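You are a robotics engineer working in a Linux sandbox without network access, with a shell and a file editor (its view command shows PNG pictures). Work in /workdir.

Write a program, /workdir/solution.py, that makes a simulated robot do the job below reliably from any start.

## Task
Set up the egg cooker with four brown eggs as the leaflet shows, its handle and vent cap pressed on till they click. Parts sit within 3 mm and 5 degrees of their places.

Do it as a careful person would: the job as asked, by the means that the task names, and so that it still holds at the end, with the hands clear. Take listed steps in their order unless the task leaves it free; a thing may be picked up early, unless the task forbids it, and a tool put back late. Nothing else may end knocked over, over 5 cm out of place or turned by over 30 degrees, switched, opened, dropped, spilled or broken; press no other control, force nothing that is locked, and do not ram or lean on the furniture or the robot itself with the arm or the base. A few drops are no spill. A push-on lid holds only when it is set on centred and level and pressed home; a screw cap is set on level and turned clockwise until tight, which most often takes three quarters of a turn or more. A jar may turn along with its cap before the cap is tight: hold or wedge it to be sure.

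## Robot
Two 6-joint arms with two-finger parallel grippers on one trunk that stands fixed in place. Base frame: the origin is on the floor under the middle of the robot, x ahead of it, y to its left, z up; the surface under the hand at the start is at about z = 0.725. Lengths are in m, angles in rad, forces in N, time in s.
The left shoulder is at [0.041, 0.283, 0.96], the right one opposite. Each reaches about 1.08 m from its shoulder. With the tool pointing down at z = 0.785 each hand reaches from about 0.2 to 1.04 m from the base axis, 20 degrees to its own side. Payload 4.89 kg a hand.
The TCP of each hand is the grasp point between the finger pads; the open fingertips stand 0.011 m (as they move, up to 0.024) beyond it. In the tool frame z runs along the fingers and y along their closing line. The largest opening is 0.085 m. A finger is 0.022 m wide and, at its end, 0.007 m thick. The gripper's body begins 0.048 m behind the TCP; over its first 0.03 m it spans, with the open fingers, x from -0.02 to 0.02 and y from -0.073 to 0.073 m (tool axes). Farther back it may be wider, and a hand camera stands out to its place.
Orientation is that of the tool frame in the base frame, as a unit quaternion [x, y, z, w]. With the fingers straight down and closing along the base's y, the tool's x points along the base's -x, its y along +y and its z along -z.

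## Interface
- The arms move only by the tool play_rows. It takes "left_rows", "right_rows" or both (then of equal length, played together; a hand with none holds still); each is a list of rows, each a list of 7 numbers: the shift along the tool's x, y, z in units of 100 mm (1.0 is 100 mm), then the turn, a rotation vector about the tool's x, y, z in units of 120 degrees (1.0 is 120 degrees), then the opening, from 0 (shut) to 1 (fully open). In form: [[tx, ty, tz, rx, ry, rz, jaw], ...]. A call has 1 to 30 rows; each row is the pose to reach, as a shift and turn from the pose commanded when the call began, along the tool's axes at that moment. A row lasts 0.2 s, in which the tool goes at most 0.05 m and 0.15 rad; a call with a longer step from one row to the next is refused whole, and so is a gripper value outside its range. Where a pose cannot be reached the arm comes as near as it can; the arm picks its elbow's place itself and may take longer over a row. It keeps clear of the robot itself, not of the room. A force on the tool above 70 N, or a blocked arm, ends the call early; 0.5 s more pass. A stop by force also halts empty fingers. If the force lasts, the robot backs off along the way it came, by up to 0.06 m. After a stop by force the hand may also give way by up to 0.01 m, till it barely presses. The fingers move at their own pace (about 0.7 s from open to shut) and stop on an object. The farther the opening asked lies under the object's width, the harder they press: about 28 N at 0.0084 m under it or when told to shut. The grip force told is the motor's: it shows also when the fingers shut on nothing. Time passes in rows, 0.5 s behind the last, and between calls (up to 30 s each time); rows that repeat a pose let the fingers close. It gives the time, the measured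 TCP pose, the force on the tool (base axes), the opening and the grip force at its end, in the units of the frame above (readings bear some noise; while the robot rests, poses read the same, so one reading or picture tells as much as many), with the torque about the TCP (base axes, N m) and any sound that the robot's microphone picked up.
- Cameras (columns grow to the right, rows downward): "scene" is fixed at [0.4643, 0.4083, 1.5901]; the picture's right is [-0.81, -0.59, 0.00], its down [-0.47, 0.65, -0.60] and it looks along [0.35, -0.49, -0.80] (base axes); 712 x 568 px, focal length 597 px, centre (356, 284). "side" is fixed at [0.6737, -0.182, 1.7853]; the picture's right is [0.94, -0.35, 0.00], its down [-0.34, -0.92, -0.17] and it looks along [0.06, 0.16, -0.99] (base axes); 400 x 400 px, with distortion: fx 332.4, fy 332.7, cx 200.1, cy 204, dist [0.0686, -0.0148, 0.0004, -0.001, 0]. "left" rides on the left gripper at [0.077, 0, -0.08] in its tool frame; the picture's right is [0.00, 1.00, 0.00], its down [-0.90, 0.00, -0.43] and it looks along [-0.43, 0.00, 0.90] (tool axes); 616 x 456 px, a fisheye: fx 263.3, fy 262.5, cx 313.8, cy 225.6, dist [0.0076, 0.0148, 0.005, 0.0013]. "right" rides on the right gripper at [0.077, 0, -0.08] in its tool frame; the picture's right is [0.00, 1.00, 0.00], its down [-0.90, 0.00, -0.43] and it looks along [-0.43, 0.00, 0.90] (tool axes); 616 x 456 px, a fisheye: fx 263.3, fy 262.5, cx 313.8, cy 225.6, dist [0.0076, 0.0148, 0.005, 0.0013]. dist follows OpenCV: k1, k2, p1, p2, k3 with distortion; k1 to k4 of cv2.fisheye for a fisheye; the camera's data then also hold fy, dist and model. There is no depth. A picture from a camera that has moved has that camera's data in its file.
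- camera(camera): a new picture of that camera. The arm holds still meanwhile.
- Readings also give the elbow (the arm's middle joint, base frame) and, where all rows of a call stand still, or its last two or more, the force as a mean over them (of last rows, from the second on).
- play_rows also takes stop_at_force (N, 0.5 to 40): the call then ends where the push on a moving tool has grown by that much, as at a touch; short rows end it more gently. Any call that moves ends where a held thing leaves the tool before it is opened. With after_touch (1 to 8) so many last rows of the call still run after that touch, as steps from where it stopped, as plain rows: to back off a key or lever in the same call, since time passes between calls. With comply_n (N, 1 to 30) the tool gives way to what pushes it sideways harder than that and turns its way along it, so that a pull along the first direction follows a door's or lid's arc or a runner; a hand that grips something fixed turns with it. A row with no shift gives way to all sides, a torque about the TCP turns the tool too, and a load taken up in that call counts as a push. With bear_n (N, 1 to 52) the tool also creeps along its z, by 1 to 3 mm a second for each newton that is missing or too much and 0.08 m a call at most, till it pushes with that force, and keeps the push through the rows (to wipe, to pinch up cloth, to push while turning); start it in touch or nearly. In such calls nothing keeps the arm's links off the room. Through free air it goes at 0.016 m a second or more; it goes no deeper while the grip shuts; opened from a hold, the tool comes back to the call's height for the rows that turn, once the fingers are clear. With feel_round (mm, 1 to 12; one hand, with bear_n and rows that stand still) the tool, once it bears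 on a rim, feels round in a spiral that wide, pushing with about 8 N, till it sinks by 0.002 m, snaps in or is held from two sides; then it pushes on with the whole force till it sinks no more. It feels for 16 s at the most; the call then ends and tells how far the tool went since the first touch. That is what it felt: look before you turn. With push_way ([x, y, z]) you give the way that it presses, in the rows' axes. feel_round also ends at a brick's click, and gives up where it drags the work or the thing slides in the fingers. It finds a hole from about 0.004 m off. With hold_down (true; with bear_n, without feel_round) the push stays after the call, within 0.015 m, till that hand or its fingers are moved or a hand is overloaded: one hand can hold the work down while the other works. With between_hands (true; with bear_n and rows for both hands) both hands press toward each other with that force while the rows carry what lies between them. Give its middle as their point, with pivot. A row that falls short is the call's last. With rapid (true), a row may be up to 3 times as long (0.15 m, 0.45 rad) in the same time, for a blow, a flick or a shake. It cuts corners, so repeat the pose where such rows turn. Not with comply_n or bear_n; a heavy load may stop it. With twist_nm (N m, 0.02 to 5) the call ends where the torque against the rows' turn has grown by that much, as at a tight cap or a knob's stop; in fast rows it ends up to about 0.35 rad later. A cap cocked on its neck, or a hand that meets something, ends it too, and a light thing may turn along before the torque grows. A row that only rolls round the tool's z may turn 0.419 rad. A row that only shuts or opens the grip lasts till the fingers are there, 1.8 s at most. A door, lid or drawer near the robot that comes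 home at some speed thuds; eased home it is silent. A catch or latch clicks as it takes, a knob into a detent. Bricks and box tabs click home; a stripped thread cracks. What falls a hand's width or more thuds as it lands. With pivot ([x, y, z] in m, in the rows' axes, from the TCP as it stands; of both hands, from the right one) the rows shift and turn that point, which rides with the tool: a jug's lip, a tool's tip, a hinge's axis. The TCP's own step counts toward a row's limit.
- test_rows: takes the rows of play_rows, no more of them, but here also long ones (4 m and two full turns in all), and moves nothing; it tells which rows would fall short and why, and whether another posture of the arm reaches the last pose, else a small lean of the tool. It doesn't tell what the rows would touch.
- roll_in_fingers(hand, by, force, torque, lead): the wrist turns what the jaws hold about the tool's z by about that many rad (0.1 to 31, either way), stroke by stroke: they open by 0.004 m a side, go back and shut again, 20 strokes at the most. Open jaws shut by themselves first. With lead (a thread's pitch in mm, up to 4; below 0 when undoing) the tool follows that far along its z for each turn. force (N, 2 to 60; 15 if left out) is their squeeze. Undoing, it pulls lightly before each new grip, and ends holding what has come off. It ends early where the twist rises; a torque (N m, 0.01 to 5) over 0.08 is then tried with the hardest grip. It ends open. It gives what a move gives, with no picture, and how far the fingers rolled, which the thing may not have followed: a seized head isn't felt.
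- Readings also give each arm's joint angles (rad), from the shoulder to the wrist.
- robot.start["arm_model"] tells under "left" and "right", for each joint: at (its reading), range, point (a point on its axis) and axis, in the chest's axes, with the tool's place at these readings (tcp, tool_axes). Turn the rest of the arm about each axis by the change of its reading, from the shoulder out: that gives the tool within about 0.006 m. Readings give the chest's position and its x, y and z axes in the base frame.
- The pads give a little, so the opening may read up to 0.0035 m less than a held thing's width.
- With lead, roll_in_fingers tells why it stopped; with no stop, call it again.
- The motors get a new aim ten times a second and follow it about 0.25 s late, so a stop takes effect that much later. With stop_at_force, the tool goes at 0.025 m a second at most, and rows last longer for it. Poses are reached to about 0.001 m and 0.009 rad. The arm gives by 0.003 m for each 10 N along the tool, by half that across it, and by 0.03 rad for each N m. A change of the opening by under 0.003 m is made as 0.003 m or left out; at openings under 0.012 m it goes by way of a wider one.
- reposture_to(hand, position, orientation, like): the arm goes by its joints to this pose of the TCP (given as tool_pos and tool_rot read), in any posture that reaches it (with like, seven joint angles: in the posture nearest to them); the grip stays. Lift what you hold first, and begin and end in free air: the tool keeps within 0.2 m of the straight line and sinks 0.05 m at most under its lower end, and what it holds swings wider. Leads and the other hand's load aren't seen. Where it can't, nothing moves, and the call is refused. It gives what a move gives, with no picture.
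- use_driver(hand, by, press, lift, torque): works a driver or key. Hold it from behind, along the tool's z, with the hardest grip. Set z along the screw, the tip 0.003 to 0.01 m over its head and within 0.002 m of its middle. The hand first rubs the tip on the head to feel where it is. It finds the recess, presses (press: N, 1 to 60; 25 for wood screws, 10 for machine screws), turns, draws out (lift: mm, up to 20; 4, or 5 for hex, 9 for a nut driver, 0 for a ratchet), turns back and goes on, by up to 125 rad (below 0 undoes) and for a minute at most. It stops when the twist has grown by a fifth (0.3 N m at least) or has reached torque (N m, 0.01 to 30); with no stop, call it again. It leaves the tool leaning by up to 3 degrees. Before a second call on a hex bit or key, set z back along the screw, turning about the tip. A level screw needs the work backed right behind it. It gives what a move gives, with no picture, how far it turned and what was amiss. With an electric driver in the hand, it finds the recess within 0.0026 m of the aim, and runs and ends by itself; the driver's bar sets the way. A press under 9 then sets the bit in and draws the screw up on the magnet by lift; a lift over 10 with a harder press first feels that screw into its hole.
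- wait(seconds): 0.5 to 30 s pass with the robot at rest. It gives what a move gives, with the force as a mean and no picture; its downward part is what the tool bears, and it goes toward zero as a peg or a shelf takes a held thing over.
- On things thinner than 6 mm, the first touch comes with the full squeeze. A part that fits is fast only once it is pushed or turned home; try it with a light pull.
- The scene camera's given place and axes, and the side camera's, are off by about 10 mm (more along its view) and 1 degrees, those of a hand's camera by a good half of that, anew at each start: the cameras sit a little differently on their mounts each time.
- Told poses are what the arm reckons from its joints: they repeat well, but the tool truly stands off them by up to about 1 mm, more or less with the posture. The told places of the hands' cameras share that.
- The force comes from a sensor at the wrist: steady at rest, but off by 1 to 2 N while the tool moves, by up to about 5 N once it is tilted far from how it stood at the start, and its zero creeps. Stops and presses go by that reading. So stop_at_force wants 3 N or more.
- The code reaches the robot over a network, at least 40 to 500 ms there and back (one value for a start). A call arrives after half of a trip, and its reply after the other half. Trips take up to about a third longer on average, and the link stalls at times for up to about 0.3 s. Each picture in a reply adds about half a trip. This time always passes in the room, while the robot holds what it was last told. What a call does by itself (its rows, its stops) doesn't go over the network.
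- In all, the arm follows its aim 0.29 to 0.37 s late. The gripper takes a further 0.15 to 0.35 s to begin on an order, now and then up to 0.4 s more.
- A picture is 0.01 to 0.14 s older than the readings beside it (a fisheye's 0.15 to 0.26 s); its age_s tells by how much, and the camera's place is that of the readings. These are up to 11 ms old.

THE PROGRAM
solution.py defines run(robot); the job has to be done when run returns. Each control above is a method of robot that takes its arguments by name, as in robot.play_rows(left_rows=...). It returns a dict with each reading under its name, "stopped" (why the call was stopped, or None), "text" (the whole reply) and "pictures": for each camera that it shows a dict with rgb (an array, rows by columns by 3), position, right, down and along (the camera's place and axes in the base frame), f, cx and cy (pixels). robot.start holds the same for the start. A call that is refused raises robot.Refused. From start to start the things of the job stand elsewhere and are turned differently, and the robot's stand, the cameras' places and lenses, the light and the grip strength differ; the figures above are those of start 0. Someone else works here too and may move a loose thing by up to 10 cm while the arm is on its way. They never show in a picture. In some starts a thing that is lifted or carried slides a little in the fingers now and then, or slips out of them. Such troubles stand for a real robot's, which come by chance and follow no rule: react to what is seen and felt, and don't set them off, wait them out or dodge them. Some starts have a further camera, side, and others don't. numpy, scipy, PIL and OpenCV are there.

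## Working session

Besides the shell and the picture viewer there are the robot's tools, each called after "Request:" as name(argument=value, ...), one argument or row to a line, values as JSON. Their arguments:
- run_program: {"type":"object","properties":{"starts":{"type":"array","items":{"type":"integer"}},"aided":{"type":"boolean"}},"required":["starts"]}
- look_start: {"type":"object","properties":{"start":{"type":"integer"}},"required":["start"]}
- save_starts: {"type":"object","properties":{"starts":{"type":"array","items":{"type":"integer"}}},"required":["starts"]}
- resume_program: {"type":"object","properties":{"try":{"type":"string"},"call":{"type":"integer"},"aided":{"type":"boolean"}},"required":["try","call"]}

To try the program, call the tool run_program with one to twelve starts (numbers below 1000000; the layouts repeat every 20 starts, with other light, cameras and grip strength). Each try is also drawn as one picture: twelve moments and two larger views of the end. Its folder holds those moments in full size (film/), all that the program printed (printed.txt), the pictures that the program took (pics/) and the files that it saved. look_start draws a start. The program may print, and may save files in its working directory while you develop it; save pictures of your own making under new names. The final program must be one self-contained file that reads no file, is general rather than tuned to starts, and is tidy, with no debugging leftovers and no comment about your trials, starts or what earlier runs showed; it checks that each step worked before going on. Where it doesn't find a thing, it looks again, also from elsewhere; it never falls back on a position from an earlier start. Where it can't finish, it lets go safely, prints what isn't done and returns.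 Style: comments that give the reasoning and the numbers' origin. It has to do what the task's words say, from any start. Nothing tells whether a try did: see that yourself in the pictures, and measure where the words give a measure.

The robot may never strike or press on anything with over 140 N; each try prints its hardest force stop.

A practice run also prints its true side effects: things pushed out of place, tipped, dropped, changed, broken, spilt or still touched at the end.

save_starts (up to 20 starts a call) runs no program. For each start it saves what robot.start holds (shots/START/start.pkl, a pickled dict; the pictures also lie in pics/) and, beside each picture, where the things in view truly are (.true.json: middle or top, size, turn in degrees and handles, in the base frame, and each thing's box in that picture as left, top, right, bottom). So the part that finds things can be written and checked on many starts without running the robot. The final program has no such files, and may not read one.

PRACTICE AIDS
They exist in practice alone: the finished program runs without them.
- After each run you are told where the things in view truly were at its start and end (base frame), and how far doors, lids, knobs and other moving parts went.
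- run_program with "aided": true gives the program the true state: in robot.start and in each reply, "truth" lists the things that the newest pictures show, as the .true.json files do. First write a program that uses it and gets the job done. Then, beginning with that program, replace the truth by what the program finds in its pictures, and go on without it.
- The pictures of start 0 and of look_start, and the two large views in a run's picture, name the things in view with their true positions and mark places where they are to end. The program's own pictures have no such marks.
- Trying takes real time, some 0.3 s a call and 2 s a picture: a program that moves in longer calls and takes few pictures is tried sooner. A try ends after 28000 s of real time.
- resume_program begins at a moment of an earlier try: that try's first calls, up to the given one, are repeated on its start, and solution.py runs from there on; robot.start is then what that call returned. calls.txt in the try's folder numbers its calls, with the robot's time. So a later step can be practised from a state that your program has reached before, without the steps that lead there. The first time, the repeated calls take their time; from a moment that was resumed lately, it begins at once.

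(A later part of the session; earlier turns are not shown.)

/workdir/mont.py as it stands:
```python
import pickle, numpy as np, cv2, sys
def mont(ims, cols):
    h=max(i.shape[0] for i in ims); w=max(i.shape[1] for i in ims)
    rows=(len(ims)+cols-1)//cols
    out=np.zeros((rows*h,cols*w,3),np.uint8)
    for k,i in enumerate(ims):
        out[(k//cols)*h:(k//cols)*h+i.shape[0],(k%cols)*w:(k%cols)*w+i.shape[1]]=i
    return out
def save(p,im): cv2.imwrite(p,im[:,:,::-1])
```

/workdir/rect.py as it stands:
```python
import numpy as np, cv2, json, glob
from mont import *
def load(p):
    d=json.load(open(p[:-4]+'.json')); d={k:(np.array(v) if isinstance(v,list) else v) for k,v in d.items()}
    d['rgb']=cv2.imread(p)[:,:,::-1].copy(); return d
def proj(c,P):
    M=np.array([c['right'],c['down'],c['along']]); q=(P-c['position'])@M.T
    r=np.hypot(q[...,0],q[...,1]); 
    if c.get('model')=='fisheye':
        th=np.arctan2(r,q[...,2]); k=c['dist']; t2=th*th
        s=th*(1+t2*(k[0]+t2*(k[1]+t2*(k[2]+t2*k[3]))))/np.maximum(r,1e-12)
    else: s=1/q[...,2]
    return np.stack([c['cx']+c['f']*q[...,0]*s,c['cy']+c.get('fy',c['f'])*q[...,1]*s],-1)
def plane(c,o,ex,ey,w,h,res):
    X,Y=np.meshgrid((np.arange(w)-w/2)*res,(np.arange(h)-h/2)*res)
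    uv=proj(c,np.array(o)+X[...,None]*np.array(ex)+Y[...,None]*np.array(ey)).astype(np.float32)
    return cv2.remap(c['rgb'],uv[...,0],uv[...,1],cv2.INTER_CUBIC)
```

```bash
cd /workdir; python3 -c "
from rect import *
L=pickle.load(open('runs/004_start9/log.pkl','rb'))
for i,e in enumerate(L):
    p=e['pic']; Rm=e['R']
    if i%4==0: print(i,e['tag'],e['p'],np.round(Rm.T@(p['position']-e['p']),4), np.round(Rm.T@p['along'],4), np.round(Rm.T@p['right'],4), e['joints'])
ims=[]
for i in (1,4,11,15,19,25,26,29,33,34,41,47):
    im=L[i]['pic']['rgb'].copy(); cv2.putText(im,str(i),(5,20),0,0.6,(255,255,0),2); ims.append(im)
save('v/a.png',mont(ims,3))
"
```

```text
0 egg rack [0.8395 0.1802 0.8576] [ 0.0772  0.0007 -0.0793] [-4.303e-01 -6.000e-04  9.026e-01] [-6.e-04  1.e+00  3.e-04] [0.133, 0.899, 0.0, 0.997, 1.895, 1.571, 0.134]
4 egg rack [0.8393 0.18   0.8371] [ 0.0772  0.0006 -0.0796] [-4.298e-01  2.000e-04  9.029e-01] [ 6.e-04  1.e+00 -1.e-04] [0.15, 0.805, 0.0, 1.405, 2.606, 1.628, 0.136]
8 egg rack [0.8395 0.1198 0.8366] [ 0.0772  0.0005 -0.0796] [-0.429   0.0012  0.9033] [-1.0e-04  1.0e+00 -1.4e-03] [0.206, 0.972, 0.0, 0.911, 1.885, 1.573, 0.211]
12 brown egg [0.6442 0.2127 0.8747] [ 0.077   0.0006 -0.0795] [-0.4299  0.0011  0.9029] [ 4.0e-04  1.0e+00 -1.1e-03] [0.122, 0.449, 0.0, 1.737, 2.189, 1.569, 0.122]
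16 brown egg [0.6437 0.2128 0.8256] [ 0.0767  0.0007 -0.0794] [-0.4314 -0.0012  0.9022] [-5.0000e-04  1.0001e+00  1.0000e-03] [0.122, 0.522, 0.0, 1.777, 2.299, 1.569, 1.021]
20 egg cooker base [ 0.7825 -0.0505  0.8487] [ 0.0759  0.0002 -0.0799] [-0.4302  0.0021  0.9027] [ 7.0e-04  1.0e+00 -1.9e-03] [0.307, 0.895, 0.0, 1.026, 1.923, 1.569, -0.497]
24 egg cooker base [ 0.6619 -0.0503  0.8194] [ 0.0766  0.0007 -0.0802] [-0.4296  0.0015  0.9031] [-3.0e-04  1.0e+00 -1.9e-03] [0.4, 0.649, 0.0, 1.7, 2.625, 1.684, 0.38]
28 dome lid [ 0.8747 -0.3277  0.8989] [ 0.0764  0.0008 -0.0797] [-0.4302  0.      0.9027] [-7.e-04  1.e+00 -4.e-04] [-0.051, 0.876, 0.0, 0.929, 1.81, 1.571, -0.051]
32 dome lid [ 0.8755 -0.3277  0.8686] [ 0.0765  0.0008 -0.0794] [-0.431  -0.0011  0.9023] [-8.e-04  1.e+00  7.e-04] [-0.061, 0.757, 0.0, 1.457, 2.71, 1.541, -0.052]
36 rack handle [ 0.7221 -0.2631  0.8621] [ 0.0765  0.0008 -0.0801] [-0.4303  0.0012  0.9026] [-3.0e-04  1.0e+00 -1.4e-03] [0.035, 0.588, 0.0, 1.545, 2.131, 1.574, 0.037]
40 rack handle [ 0.7015 -0.2627  0.8233] [ 0.0764  0.0008 -0.0795] [-4.299e-01 -2.000e-04  9.028e-01] [-1.5e-03  1.0e+00 -6.0e-04] [0.045, 0.574, 0.0, 1.99, 3.061, 1.593, 0.04]
44 steam vent cap [ 0.7188 -0.3731  0.7772] [ 0.0761  0.0008 -0.0801] [-4.294e-01  3.000e-04  9.031e-01] [-9.e-04  1.e+00 -8.e-04] [-0.133, 0.674, 0.0, 1.667, 2.342, 1.573, -0.133]
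48 steam vent cap [ 0.6894 -0.373   0.8068] [ 0.0766  0.0011 -0.0794] [-4.304e-01 -5.000e-04  9.026e-01] [-0.0012  1.     -0.    ] [-0.185, 0.644, 0.0, 2.175, 3.506, 1.452, -0.14]
```

View /workdir/v/a.png

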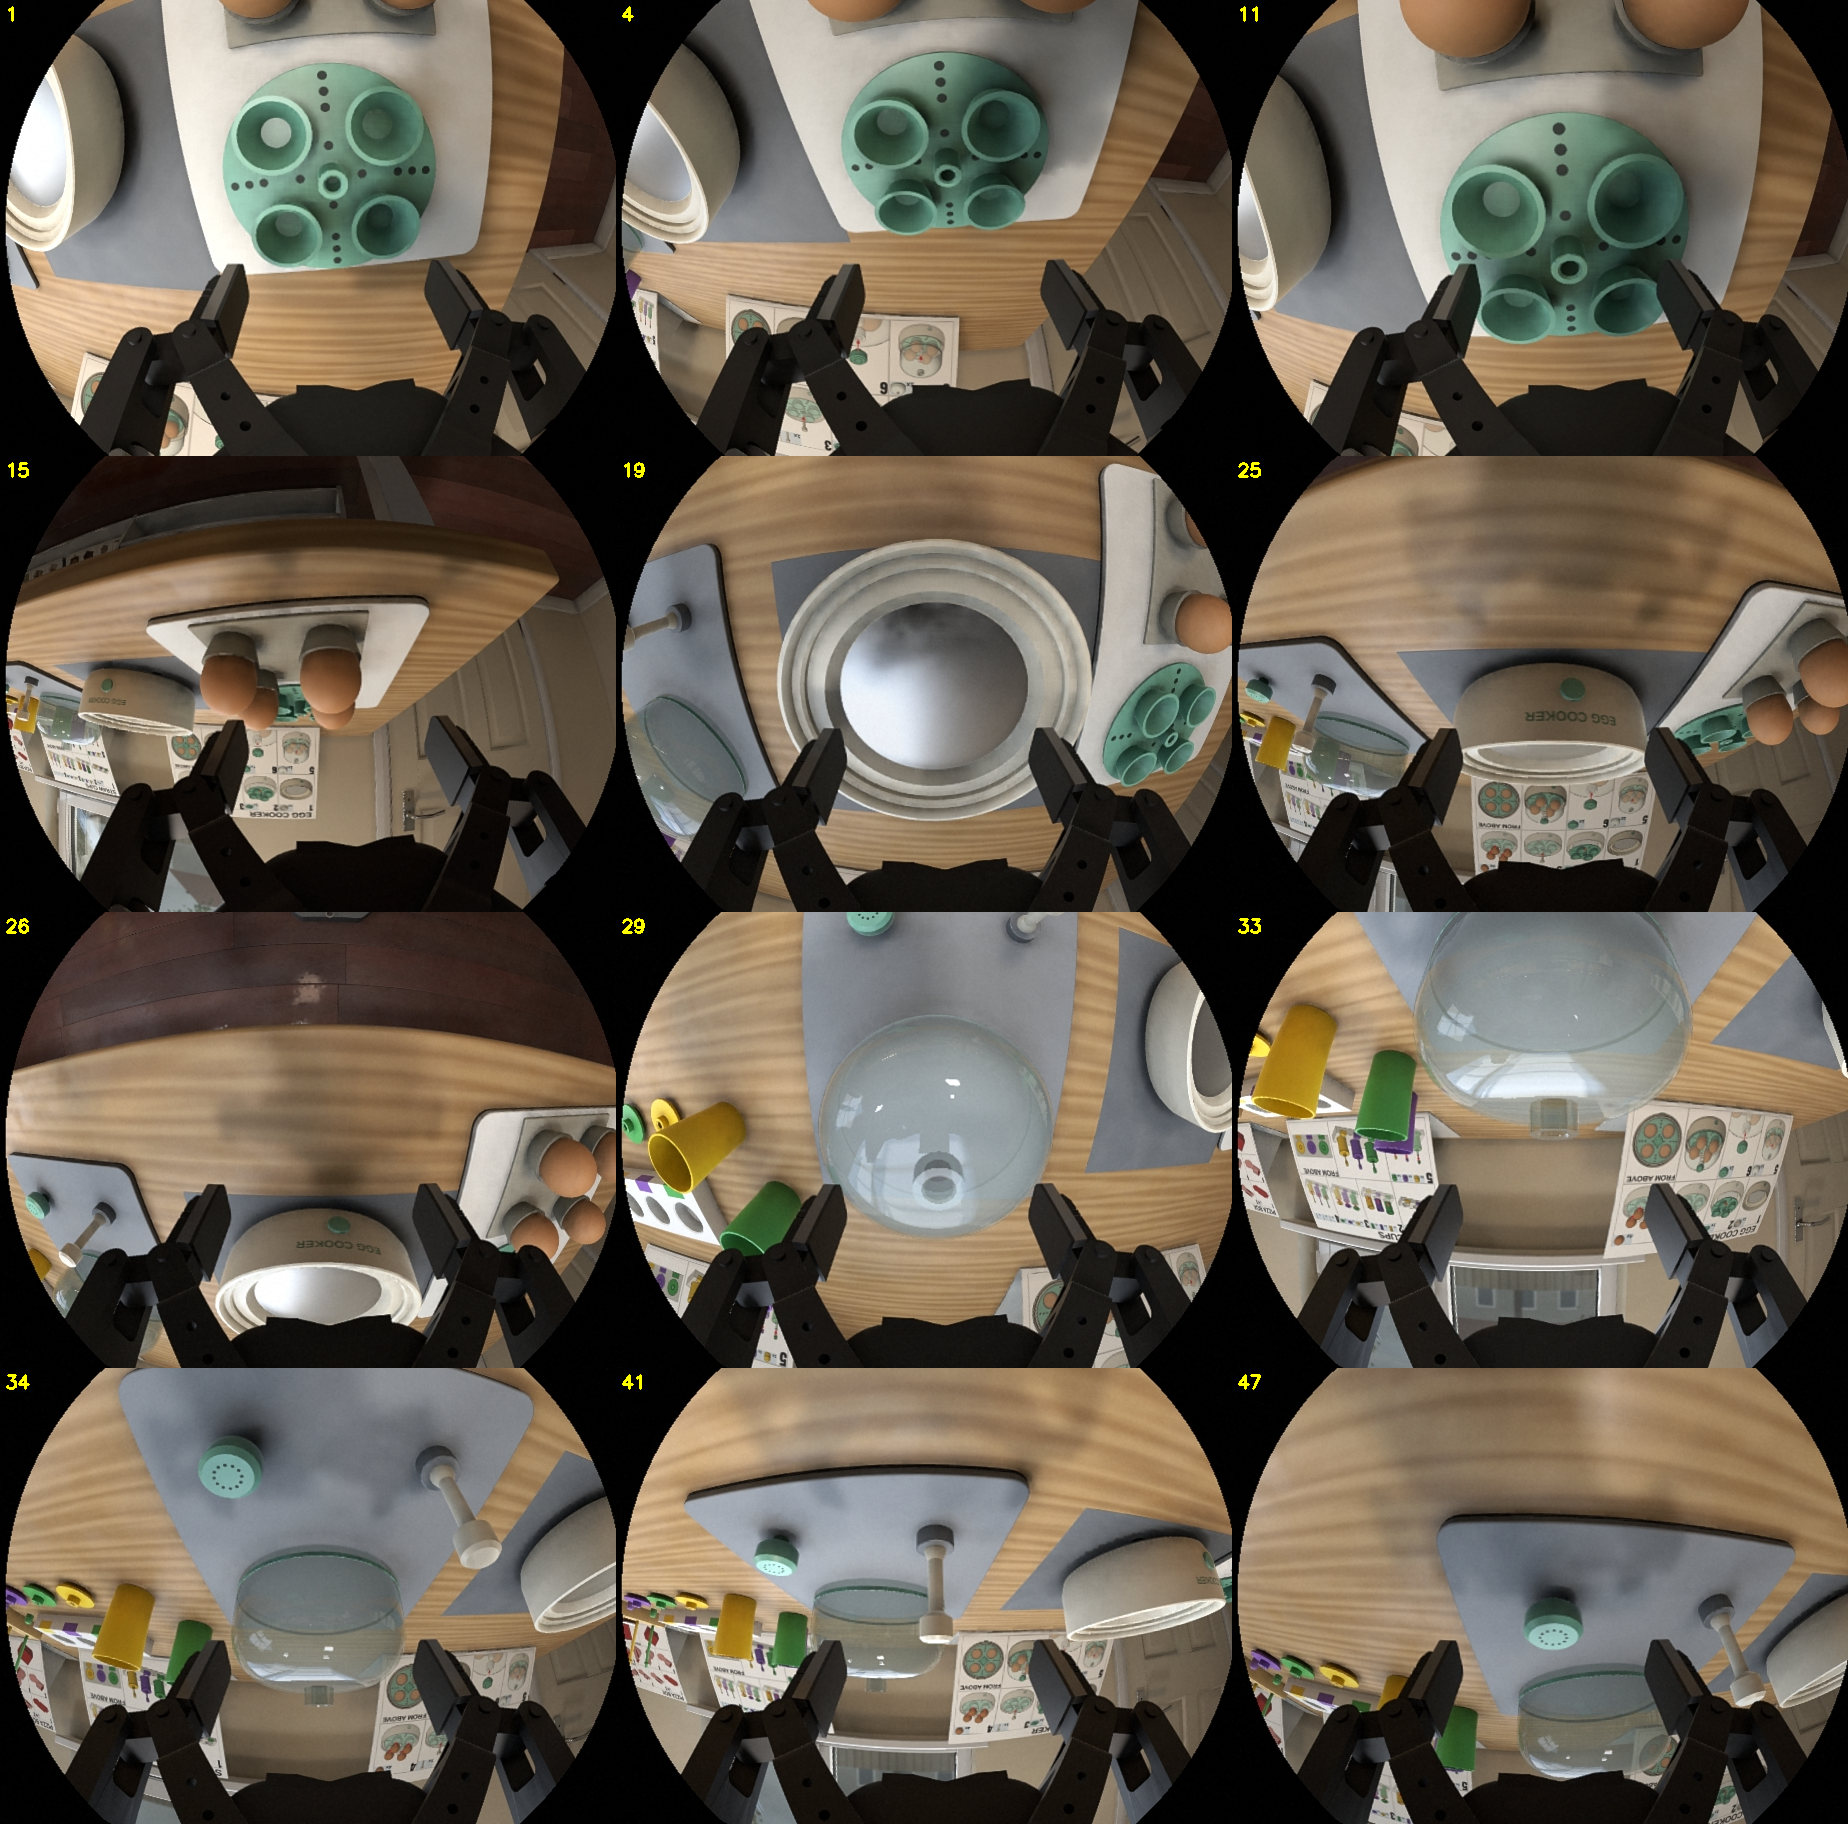

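```bash
cd /workdir; cat > cal1.py <<'E'
from rect import *
import sys
from scipy.optimize import least_squares
from scipy.spatial.transform import Rotation as Rot
from scipy import ndimage as ndi
def corr(c,x):
    M=np.array([c['right'],c['down'],c['along']]); u,_,vt=np.linalg.svd(M); M=u@vt
    d=dict(c); d['position']=c['position']+x[:3]@M
    M=Rot.from_rotvec(x[3:6]).as_matrix().T@M
    d['right'],d['down'],d['along']=M; return d
def dots(c):
    g=c['rgb'][:,:,1].astype(np.float32); g=np.log(g+10)
    r=cv2.GaussianBlur(g,(0,0),4.5)-cv2.GaussianBlur(g,(0,0),2.2)
    mx=(r==ndi.maximum_filter(r,7))&(r>0.06)
    rgb=cv2.GaussianBlur(c['rgb'].astype(np.float32),(0,0),5)
    mx&=(rgb[...,1]>rgb[...,0]*1.2)
    out=[]
    for v,u in zip(*np.nonzero(mx)):
        if 2<u<612 and 2<v<452:
            H=np.array([[r[v,u+1]+r[v,u-1]-2*r[v,u],(r[v+1,u+1]+r[v-1,u-1]-r[v+1,u-1]-r[v-1,u+1])/4],[0,r[v+1,u]+r[v-1,u]-2*r[v,u]]]);H[1,0]=H[0,1]
            e=np.linalg.eigvalsh(H)
            if e[1]<0 and e[0]/e[1]<3:
                d=-np.linalg.solve(H,[(r[v,u+1]-r[v,u-1])/2,(r[v+1,u]-r[v-1,u])/2]); out.append((u+d[0],v+d[1]))
    return np.array(out)
if __name__=='__main__':
  for run in ('004_start9','004_start15'):
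    L=pickle.load(open(f'runs/{run}/log.pkl','rb'))
    V=[e for e in L if e['tag']=='egg rack']
    t=[t for t in V[0]['truth'] if t['name']=='egg rack'][0]
    D=[dots(e['pic']) for e in V]
    def model(x):
        a=x[9]+np.arange(4)*np.pi/2
        return np.array([[x[6]+r*np.cos(b),x[7]+r*np.sin(b),x[8]] for b in a for r in x[10:14]])
    x=np.r_[np.zeros(6),t['centre'][:2],0.737,np.radians(t['yaw']),0.02,0.045,0.054,0.063]
    # initial match: per view shift search
    M=[]
    for e,d in zip(V,D):
        best=None
        for dx in np.arange(-.012,.0121,.002):
          for dy in np.arange(-.012,.0121,.002):
           for dz in (-.008,-.004,0,.004,.008):
            uv=proj(e['pic'],model(x)+[dx,dy,dz]); dd=np.linalg.norm(uv[:,None]-d[None],axis=2)
            s=np.exp(-(dd.min(1)/4)**2).sum()
            if best is None or s>best[0]: best=(s,dd)
        dd=best[1]; k=np.nonzero(dd.min(1)<5)[0]; M.append((k,d[dd.argmin(1)[k]]))
    def res(x): return np.concatenate([(proj(corr(e['pic'],x),model(x)[k])-uv).ravel() for e,(k,uv) in zip(V,M)])
    s=least_squares(res,x,loss='soft_l1',f_scale=0.5,x_scale=0.001); x=s.x
    print(run,t,'\n',np.round(x[:3]*1e3,2),np.round(np.degrees(x[3:6]),2),np.round(x[6:9],4),np.degrees(x[9]),np.round(x[10:]*1e3,2))
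    for e,(k,uv) in zip(V,M):
        r=proj(corr(e['pic'],x),model(x)[k])-uv; print(len(k),np.round(np.median(r,0),2),np.round(np.median(abs(r-np.median(r,0))),2))
    np.save(f'runs/{run}/calL.npy',x)
E
python3 cal1.py
```

```text
004_start9 {'name': 'egg rack', 'centre': [0.839, 0.18, 0.745], 'size': [0.144, 0.144, 0.024], 'yaw': -86.0, 'tilt': 0, 'foot_top_z': [0.733, 0.757]} 
 [-9.65  5.8  -2.77] [-0.18 -0.63  0.9 ] [0.8394 0.1808 0.7376] -85.79823748434642 [20.03 43.98 54.05 64.09]
13 [ 0.11 -0.07] 0.06
13 [-0.27 -0.06] 0.04
16 [-0.17  0.06] 0.09
16 [-0.    0.05] 0.08
12 [-0.13  0.13] 0.11
13 [-0.02  0.03] 0.08
16 [-0.05  0.09] 0.07
13 [ 0.13 -0.1 ] 0.06
16 [0.15 0.14] 0.07
15 [0.01 0.07] 0.08
12 [ 0.3  -0.22] 0.05
9 [-0.02  0.18] 0.12
004_start15 {'name': 'egg rack', 'centre': [0.815, 0.22, 0.745], 'size': [0.144, 0.144, 0.024], 'yaw': -92.0, 'tilt': 0, 'foot_top_z': [0.733, 0.757]} 
 [-1.02 -4.02  3.06] [0.32 0.16 0.6 ] [0.8156 0.2216 0.737 ] -92.19716755552705 [19.96 43.99 54.05 64.07]
16 [-0.16  0.36] 0.08
16 [0.14 0.05] 0.06
16 [0.22 0.06] 0.09
15 [ 0.06 -0.04] 0.09
13 [-0.3   0.19] 0.17
14 [-0.08  0.25] 0.11
16 [ 0.02 -0.28] 0.09
13 [-0.04 -0.02] 0.12
16 [0.02 0.01] 0.11
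16 [0.01 0.01] 0.11
12 [ 0.24 -0.11] 0.12
10 [-0.25  0.16] 0.26
```

```bash
cd /workdir; cat > cal2.py <<'E'
from cal1 import *
def capfit(c,p):
    # centre of the cap's ring of dots on the plane z=top, by polar correlation
    best=None
    im=plane(c,p,[1,0,0],[0,1,0],240,240,0.00025).astype(np.float32)
    g=np.log(im[...,1]+10); r=cv2.GaussianBlur(g,(0,0),7)-cv2.GaussianBlur(g,(0,0),2.5)
    out=[]
    for rad in np.arange(24,36,1.0):
        k=np.zeros((91,91),np.float32); Y,X=np.mgrid[-45:46,-45:46]; k=np.exp(-((np.hypot(X,Y)-rad)/2)**2).astype(np.float32); k/=k.sum()
        s=cv2.filter2D(r,-1,k)*(cv2.GaussianBlur(im[...,1]-im[...,0],(0,0),10)>15); v,u=np.unravel_index(s.argmax(),s.shape); out.append((s.max(),rad,u,v))
    s,rad,u,v=max(out)
    return s,rad*.25,proj(c,np.array(p)+[(u-120)*.00025,(v-120)*.00025,0])
for run in ('004_start9','004_start15'):
    L=pickle.load(open(f'runs/{run}/log.pkl','rb')); xl=np.load(f'runs/{run}/calL.npy')
    V=[e for e in L if e['side']=='right']
    t=[t for t in L[-1]['truth'] if t['name']=='steam vent cap'][0]
    x=np.r_[np.zeros(6),t['centre'][:2],0.757]
    for it in range(3):
        obs=[]
        for e in V:
            c=corr(e['pic'],x); uv=proj(c,x[6:9])
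            if np.linalg.norm(c['position']-x[6:9])<0.2 and np.hypot(*(uv-[314,226]))<260 and 15<uv[1]<300:
                s,rad,uv=capfit(c,x[6:9])
                if s>0.01: obs.append((e,uv,s,rad))
        def res(x): return np.concatenate([proj(corr(e['pic'],x),x[6:9])-uv for e,uv,_,_ in obs])
        x=least_squares(res,x,loss='soft_l1',f_scale=0.3,x_scale=0.001).x
    print(run,t['centre'],np.round(x[:3]*1e3,2),np.round(np.degrees(x[3:6]),2),np.round(x[6:9],4),len(obs),np.round(res(x),1),[o[3] for o in obs])
    np.save(f'runs/{run}/calR.npy',x)
E
python3 cal2.py
cat > rz.py <<'E'
from cal1 import *
def calib(run):
    L=pickle.load(open(f'runs/{run}/log.pkl','rb'))
    X={'left':np.load(f'runs/{run}/calL.npy'),'right':np.load(f'runs/{run}/calR.npy')}
    for e in L: e['c']=corr(e['pic'],X[e['side']])
    return L,X
def sideview(c,p,z0,w,h,res):
    d=np.array(p)-c['position']; d[2]=0; d/=np.linalg.norm(d); ex=np.cross(d,[0,0,1])
    im=plane(c,[p[0],p[1],z0],ex,[0,0,-1],w,h,res).copy()
    for k in range(-20,21):
        u=int(round(w/2+k*0.01/res)); cv2.line(im,(u,0),(u,8),(255,0,0),1); cv2.line(im,(u,h-8),(u,h),(255,0,0),1)
    for z in np.arange(0.70,1.0,0.01):
        v=int(round(h/2-(z-z0)/res)); cv2.line(im,(0,v),(10,v),(255,0,0),1); cv2.putText(im,f'{z:.2f}',(12,v+4),0,0.4,(255,0,0),1)
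    return im
E
python3 -c "
from rz import *
L,X=calib('004_start9')
T={t['name']:t for e in L for t in e['truth']}
eg=[t for t in L[15]['truth'] if t['name']=='brown egg']; eg=min(eg,key=lambda t:np.linalg.norm(np.array(t['centre'])-[.644,.213,.767]))
ims=[sideview(L[15]['c'],eg['centre'],0.765,480,560,0.00015),
sideview(L[41]['c'],T['rack handle']['centre'],0.77,480,560,0.00015),
sideview(L[47]['c'],T['steam vent cap']['centre'],0.75,480,560,0.00015),
sideview(L[33]['c'],T['dome lid']['centre'],0.83,480,560,0.00015),
]
a=mont(ims,4)
b=mont([sideview(L[34]['c'],T['dome lid']['centre'],0.785,960,600,0.0002),sideview(L[25]['c'],T['egg cooker base']['centre'],0.76,960,600,0.0002)],2)
save('v/a.png',np.vstack([a,b]))
for i in (15,41,47,33,34,25): print(L[i]['c']['position'])
"
```

```text
004_start9 [0.719, -0.373, 0.745] [-3.77  1.9   2.33] [0.03 0.02 0.03] [ 0.7192 -0.3722  0.7567] 11 [-0.2  0.  -0.1 -0.1  0.   0.2  0.2 -0.  -0.2 -0.2  0.  -0.   0.5 -0.2
 -0.1 -0.3 -0.   0.2 -0.   0.4  0.   0.1] [np.float64(7.0), np.float64(7.0), np.float64(7.0), np.float64(7.0), np.float64(7.0), np.float64(7.0), np.float64(7.0), np.float64(7.0), np.float64(7.0), np.float64(7.0), np.float64(7.0)]
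004_start15 [0.729, -0.387, 0.745] [ 4.8  -1.85 -4.88] [-0.26  0.69  0.09] [ 0.7306 -0.3865  0.755 ] 8 [-0.1 -0.1  0.1  0.1 -0.4 -0.1  0.4  0.3 -0.1 -0.1 -0.1 -0.  -0.1 -0.5
  5.7 24. ] [np.float64(7.0), np.float64(7.0), np.float64(7.0), np.float64(7.0), np.float64(7.0), np.float64(7.0), np.float64(7.0), np.float64(7.25)]
[0.47164194 0.20435222 0.83107794]
[ 0.57500406 -0.26557833  0.82414959]
[ 0.60079363 -0.37577659  0.83107453]
[ 0.74768998 -0.33137178  0.86963337]
[ 0.64946044 -0.33107326  0.86118839]
[ 0.55668303 -0.05275993  0.83285237]
```

View /workdir/v/a.png

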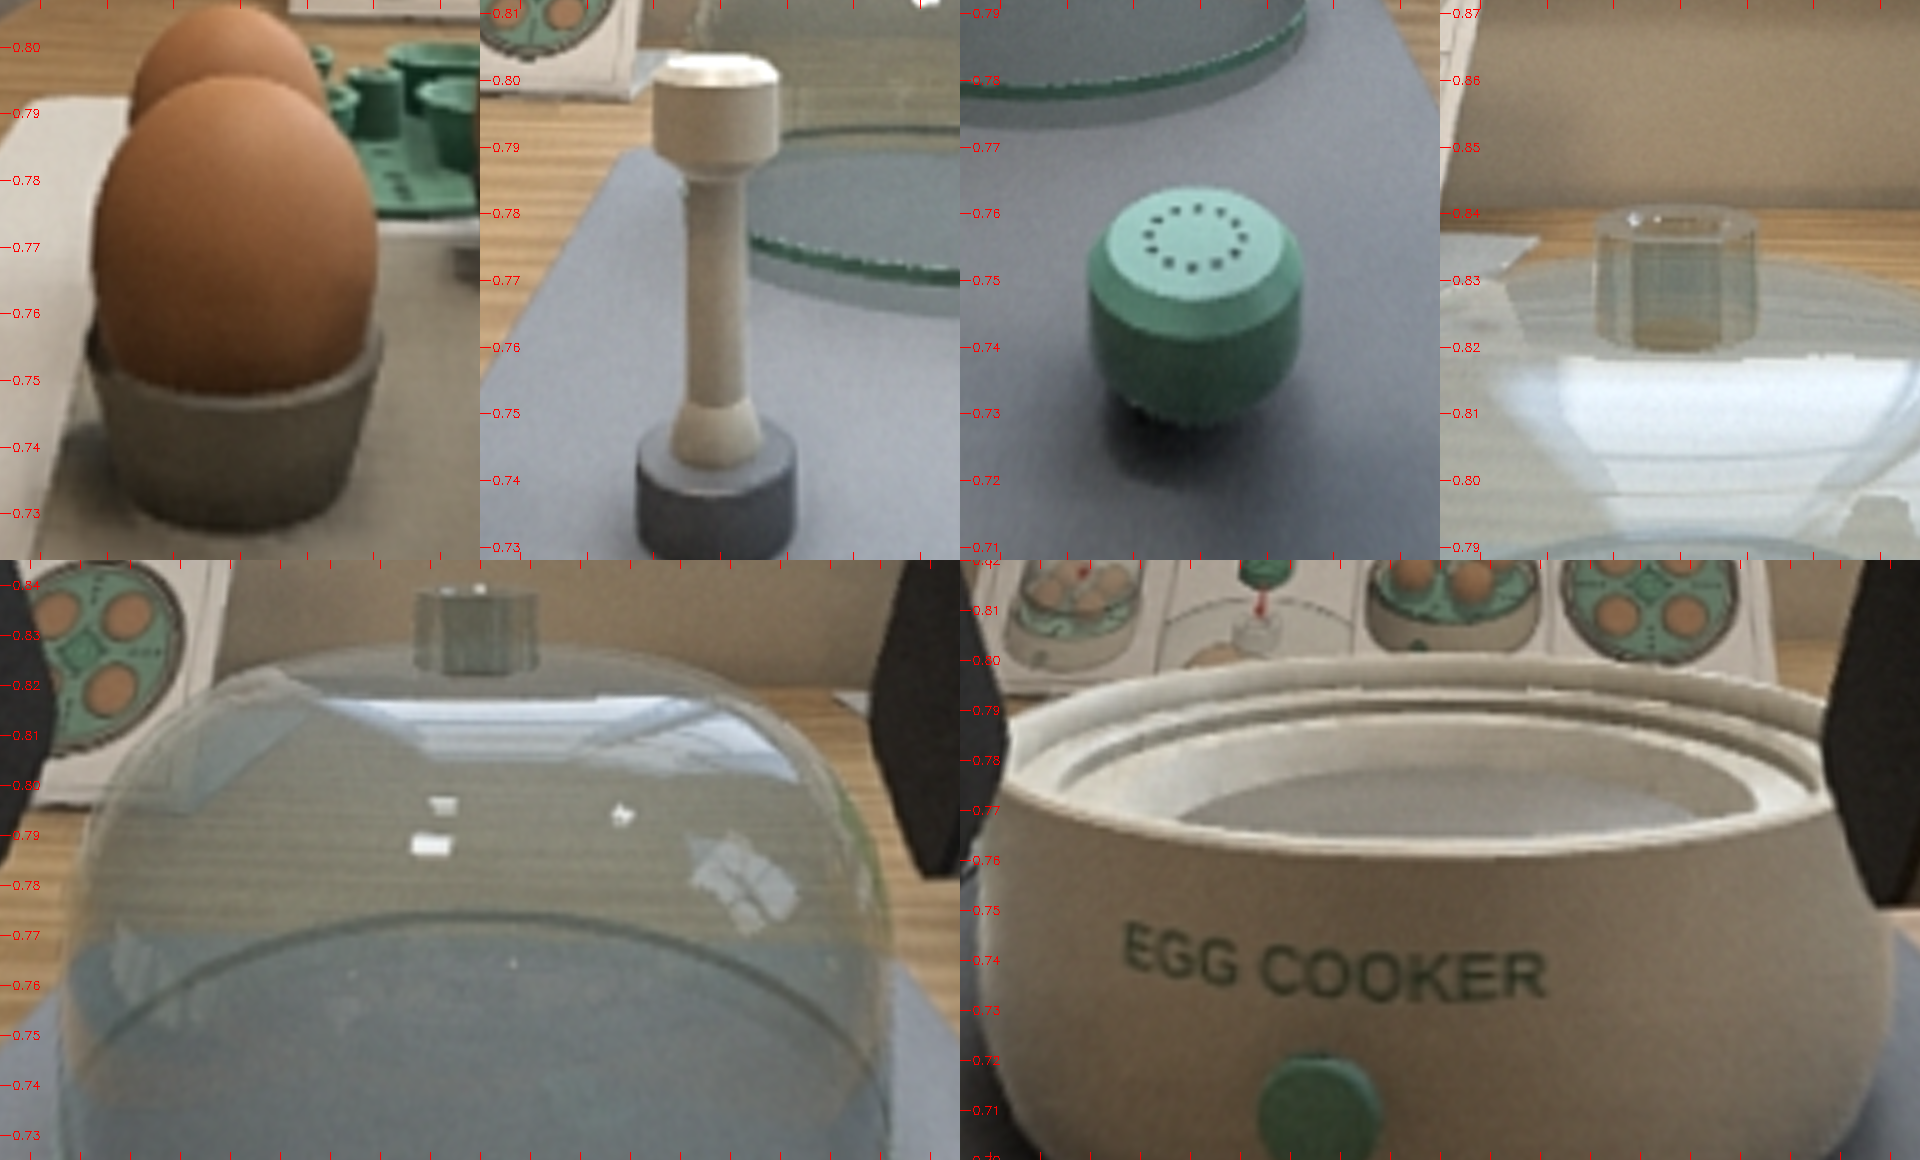

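```bash
cd /workdir; cat >> rz.py <<'E'
def rzmap(views,p,rs,zs,n=120):
    a=np.arange(n)*2*np.pi/n
    tot=np.zeros((len(zs),len(rs)))
    for c in views:
        g=cv2.GaussianBlur(np.log(c['rgb'].astype(np.float32)+20),(0,0),0.6)
        G=np.sqrt((cv2.Sobel(g,-1,1,0)**2+cv2.Sobel(g,-1,0,1)**2).sum(2))
        G=np.minimum(G,np.percentile(G,93)); dark=cv2.dilate((c['rgb'].max(2)<35).astype(np.uint8),np.ones((9,9)))>0; G[dark]=np.median(G)
        for i,z in enumerate(zs):
            P=np.stack([p[0]+rs[:,None]*np.cos(a),p[1]+rs[:,None]*np.sin(a),np.full((len(rs),n),z)],-1)
            uv=proj(c,P).astype(np.float32); tot[i]+=cv2.remap(G,uv[...,0],uv[...,1],cv2.INTER_LINEAR).mean(1)
    return tot
def show(tot,rs,zs,sc,n=14):
    t=(tot-tot.min())/(tot.max()-tot.min()); im=cv2.applyColorMap((t*255).astype(np.uint8),cv2.COLORMAP_TURBO)[::-1,:,::-1]
    im=cv2.resize(im,None,fx=sc,fy=sc,interpolation=cv2.INTER_NEAREST)
    mx=(tot==ndi.maximum_filter(tot,(9,5))); pk=sorted([(t[i,j],rs[j],zs[i],i,j) for i,j in zip(*np.nonzero(mx))],reverse=True)[:n]
    for s,r,z,i,j in pk:
        cv2.putText(im,f'{r*1e3:.1f},{z*1e3:.1f}',(j*sc-20,(len(zs)-1-i)*sc),0,0.45,(255,255,255),1)
    print([(round(float(s),2),round(float(r)*1e3,2),round(float(z)*1e3,2)) for s,r,z,_,_ in pk])
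    return im
def centre(views,p,rs,zs):
    from scipy.optimize import minimize
    f=lambda q:-np.sort(rzmap(views,q*1e-3,rs,zs,60).ravel())[-5:].mean()
    q=np.array(p[:2])*1e3
    return minimize(f,q,method='Nelder-Mead',options=dict(initial_simplex=[q,q+[1,0],q+[0,1]],xatol=0.05,fatol=1,maxfev=40)).x*1e-3
E
python3 -c "
from rz import *
L,X=calib('004_start9')
T={t['name']:t for e in L for t in e['truth']}
ims=[]
V=[L[i]['c'] for i in (18,19,20,21,22,23,24,25)]
p=centre(V[:5],T['egg cooker base']['centre'],np.arange(.08,.087,.0004),np.arange(.785,.792,.001)); print(p)
rs,zs=np.arange(.045,.09,.00025),np.arange(.755,.795,.00025); ims.append(show(rzmap(V,p,rs,zs),rs,zs,4))
V=[L[i]['c'] for i in range(12)]
x=X['left']; p=x[6:8]
rs,zs=np.arange(.002,.015,.00025),np.arange(.73,.765,.00025); ims.append(show(rzmap(V,p,rs,zs),rs,zs,4,6))
rs,zs=np.arange(.065,.078,.00025),np.arange(.73,.765,.00025); ims.append(show(rzmap(V,p,rs,zs),rs,zs,4,4))
tot=0
rs,zs=np.arange(.005,.028,.00025),np.arange(.73,.765,.00025)
for k in range(4):
    a=x[9]+np.pi/4+k*np.pi/2; q=centre(V[:6],p+0.044*np.array([np.cos(a),np.sin(a)]),np.arange(.018,.024,.0004),np.arange(.752,.759,.001)); print(np.linalg.norm(q-p),np.degrees(np.arctan2(*(q-p)[::-1])-a))
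    tot=tot+rzmap(V,q,rs,zs)
ims.append(show(tot,rs,zs,4,6))
V=[L[i]['c'] for i in range(28,36)]
p=centre(V[:5],T['dome lid']['centre'],np.arange(.005,.013,.0004),np.arange(.836,.842,.001)); print(p)
rs,zs=np.arange(.003,.02,.00025),np.arange(.81,.845,.00025); ims.append(show(rzmap(V,p,rs,zs),rs,zs,4,6))
rs,zs=np.arange(.07,.085,.00025),np.arange(.725,.76,.00025); ims.append(show(rzmap(V+[L[i]['c'] for i in range(36,50)],p,rs,zs),rs,zs,4,6))
V=[L[i]['c'] for i in range(43,50)]
rs,zs=np.arange(.005,.02,.00025),np.arange(.73,.765,.00025); ims.append(show(rzmap(V,X['right'][6:8],rs,zs),rs,zs,4,6))
V=[L[i]['c'] for i in range(36,43)]
p=centre(V[:5],T['rack handle']['centre'],np.arange(.005,.012,.0004),np.arange(.799,.805,.001)); print(p)
rs,zs=np.arange(.004,.016,.00025),np.arange(.775,.81,.00025); ims.append(show(rzmap(V,p,rs,zs),rs,zs,4,6))
h=max(i.shape[0] for i in ims); save('v/a.png',np.hstack([np.pad(i,((0,h-i.shape[0]),(0,6),(0,0))) for i in ims]))
"
```

```text
[ 0.78288176 -0.04957639]
[(1.0, 84.75, 788.75), (0.93, 55.75, 765.0), (0.89, 72.75, 778.75), (0.72, 72.75, 775.0), (0.67, 62.0, 774.5), (0.63, 79.5, 780.75), (0.55, 82.25, 787.25), (0.54, 86.75, 774.25), (0.54, 86.5, 779.75), (0.51, 79.25, 792.0), (0.46, 80.0, 771.5), (0.45, 83.0, 777.5), (0.45, 79.25, 785.0), (0.43, 58.75, 794.0)]
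[(1.0, 8.75, 756.75), (0.62, 7.0, 751.75), (0.6, 7.75, 734.5), (0.54, 2.0, 740.0), (0.45, 2.0, 733.75), (0.44, 2.75, 765.0)]
[(1.0, 72.0, 736.75), (0.45, 66.5, 753.25), (0.45, 65.0, 754.75), (0.45, 65.0, 747.5)]
0.044566152170603696 -0.0700115374907022
0.04530750164232667 2.5805241940451036
0.044577299013673764 -0.037814952127216056
0.0444692295725012 -359.86200933044097
[(1.0, 19.5, 757.75), (0.84, 22.5, 757.0), (0.81, 9.5, 737.25), (0.35, 16.75, 736.75), (0.34, 15.0, 740.5), (0.33, 13.0, 744.75)]
[ 0.87580117 -0.32749008]
[(1.0, 8.0, 838.5), (0.96, 7.0, 821.5), (0.94, 12.5, 823.5), (0.81, 4.25, 816.75), (0.77, 3.0, 817.25), (0.75, 12.5, 838.5)]
[(1.0, 79.0, 744.75), (0.91, 79.0, 741.0), (0.8, 77.25, 742.75), (0.5, 77.75, 733.25), (0.47, 82.75, 739.5), (0.12, 79.25, 760.0)]
[(1.0, 7.5, 756.75), (0.97, 13.25, 756.5), (0.81, 16.0, 753.5), (0.66, 15.75, 742.75), (0.56, 8.0, 746.5), (0.55, 10.0, 749.0)]
[ 0.72278043 -0.26238951]
[(1.0, 7.75, 803.0), (0.95, 9.75, 800.75), (0.53, 9.75, 790.0), (0.46, 5.0, 778.0), (0.45, 5.5, 798.5), (0.39, 6.0, 782.75)]
```

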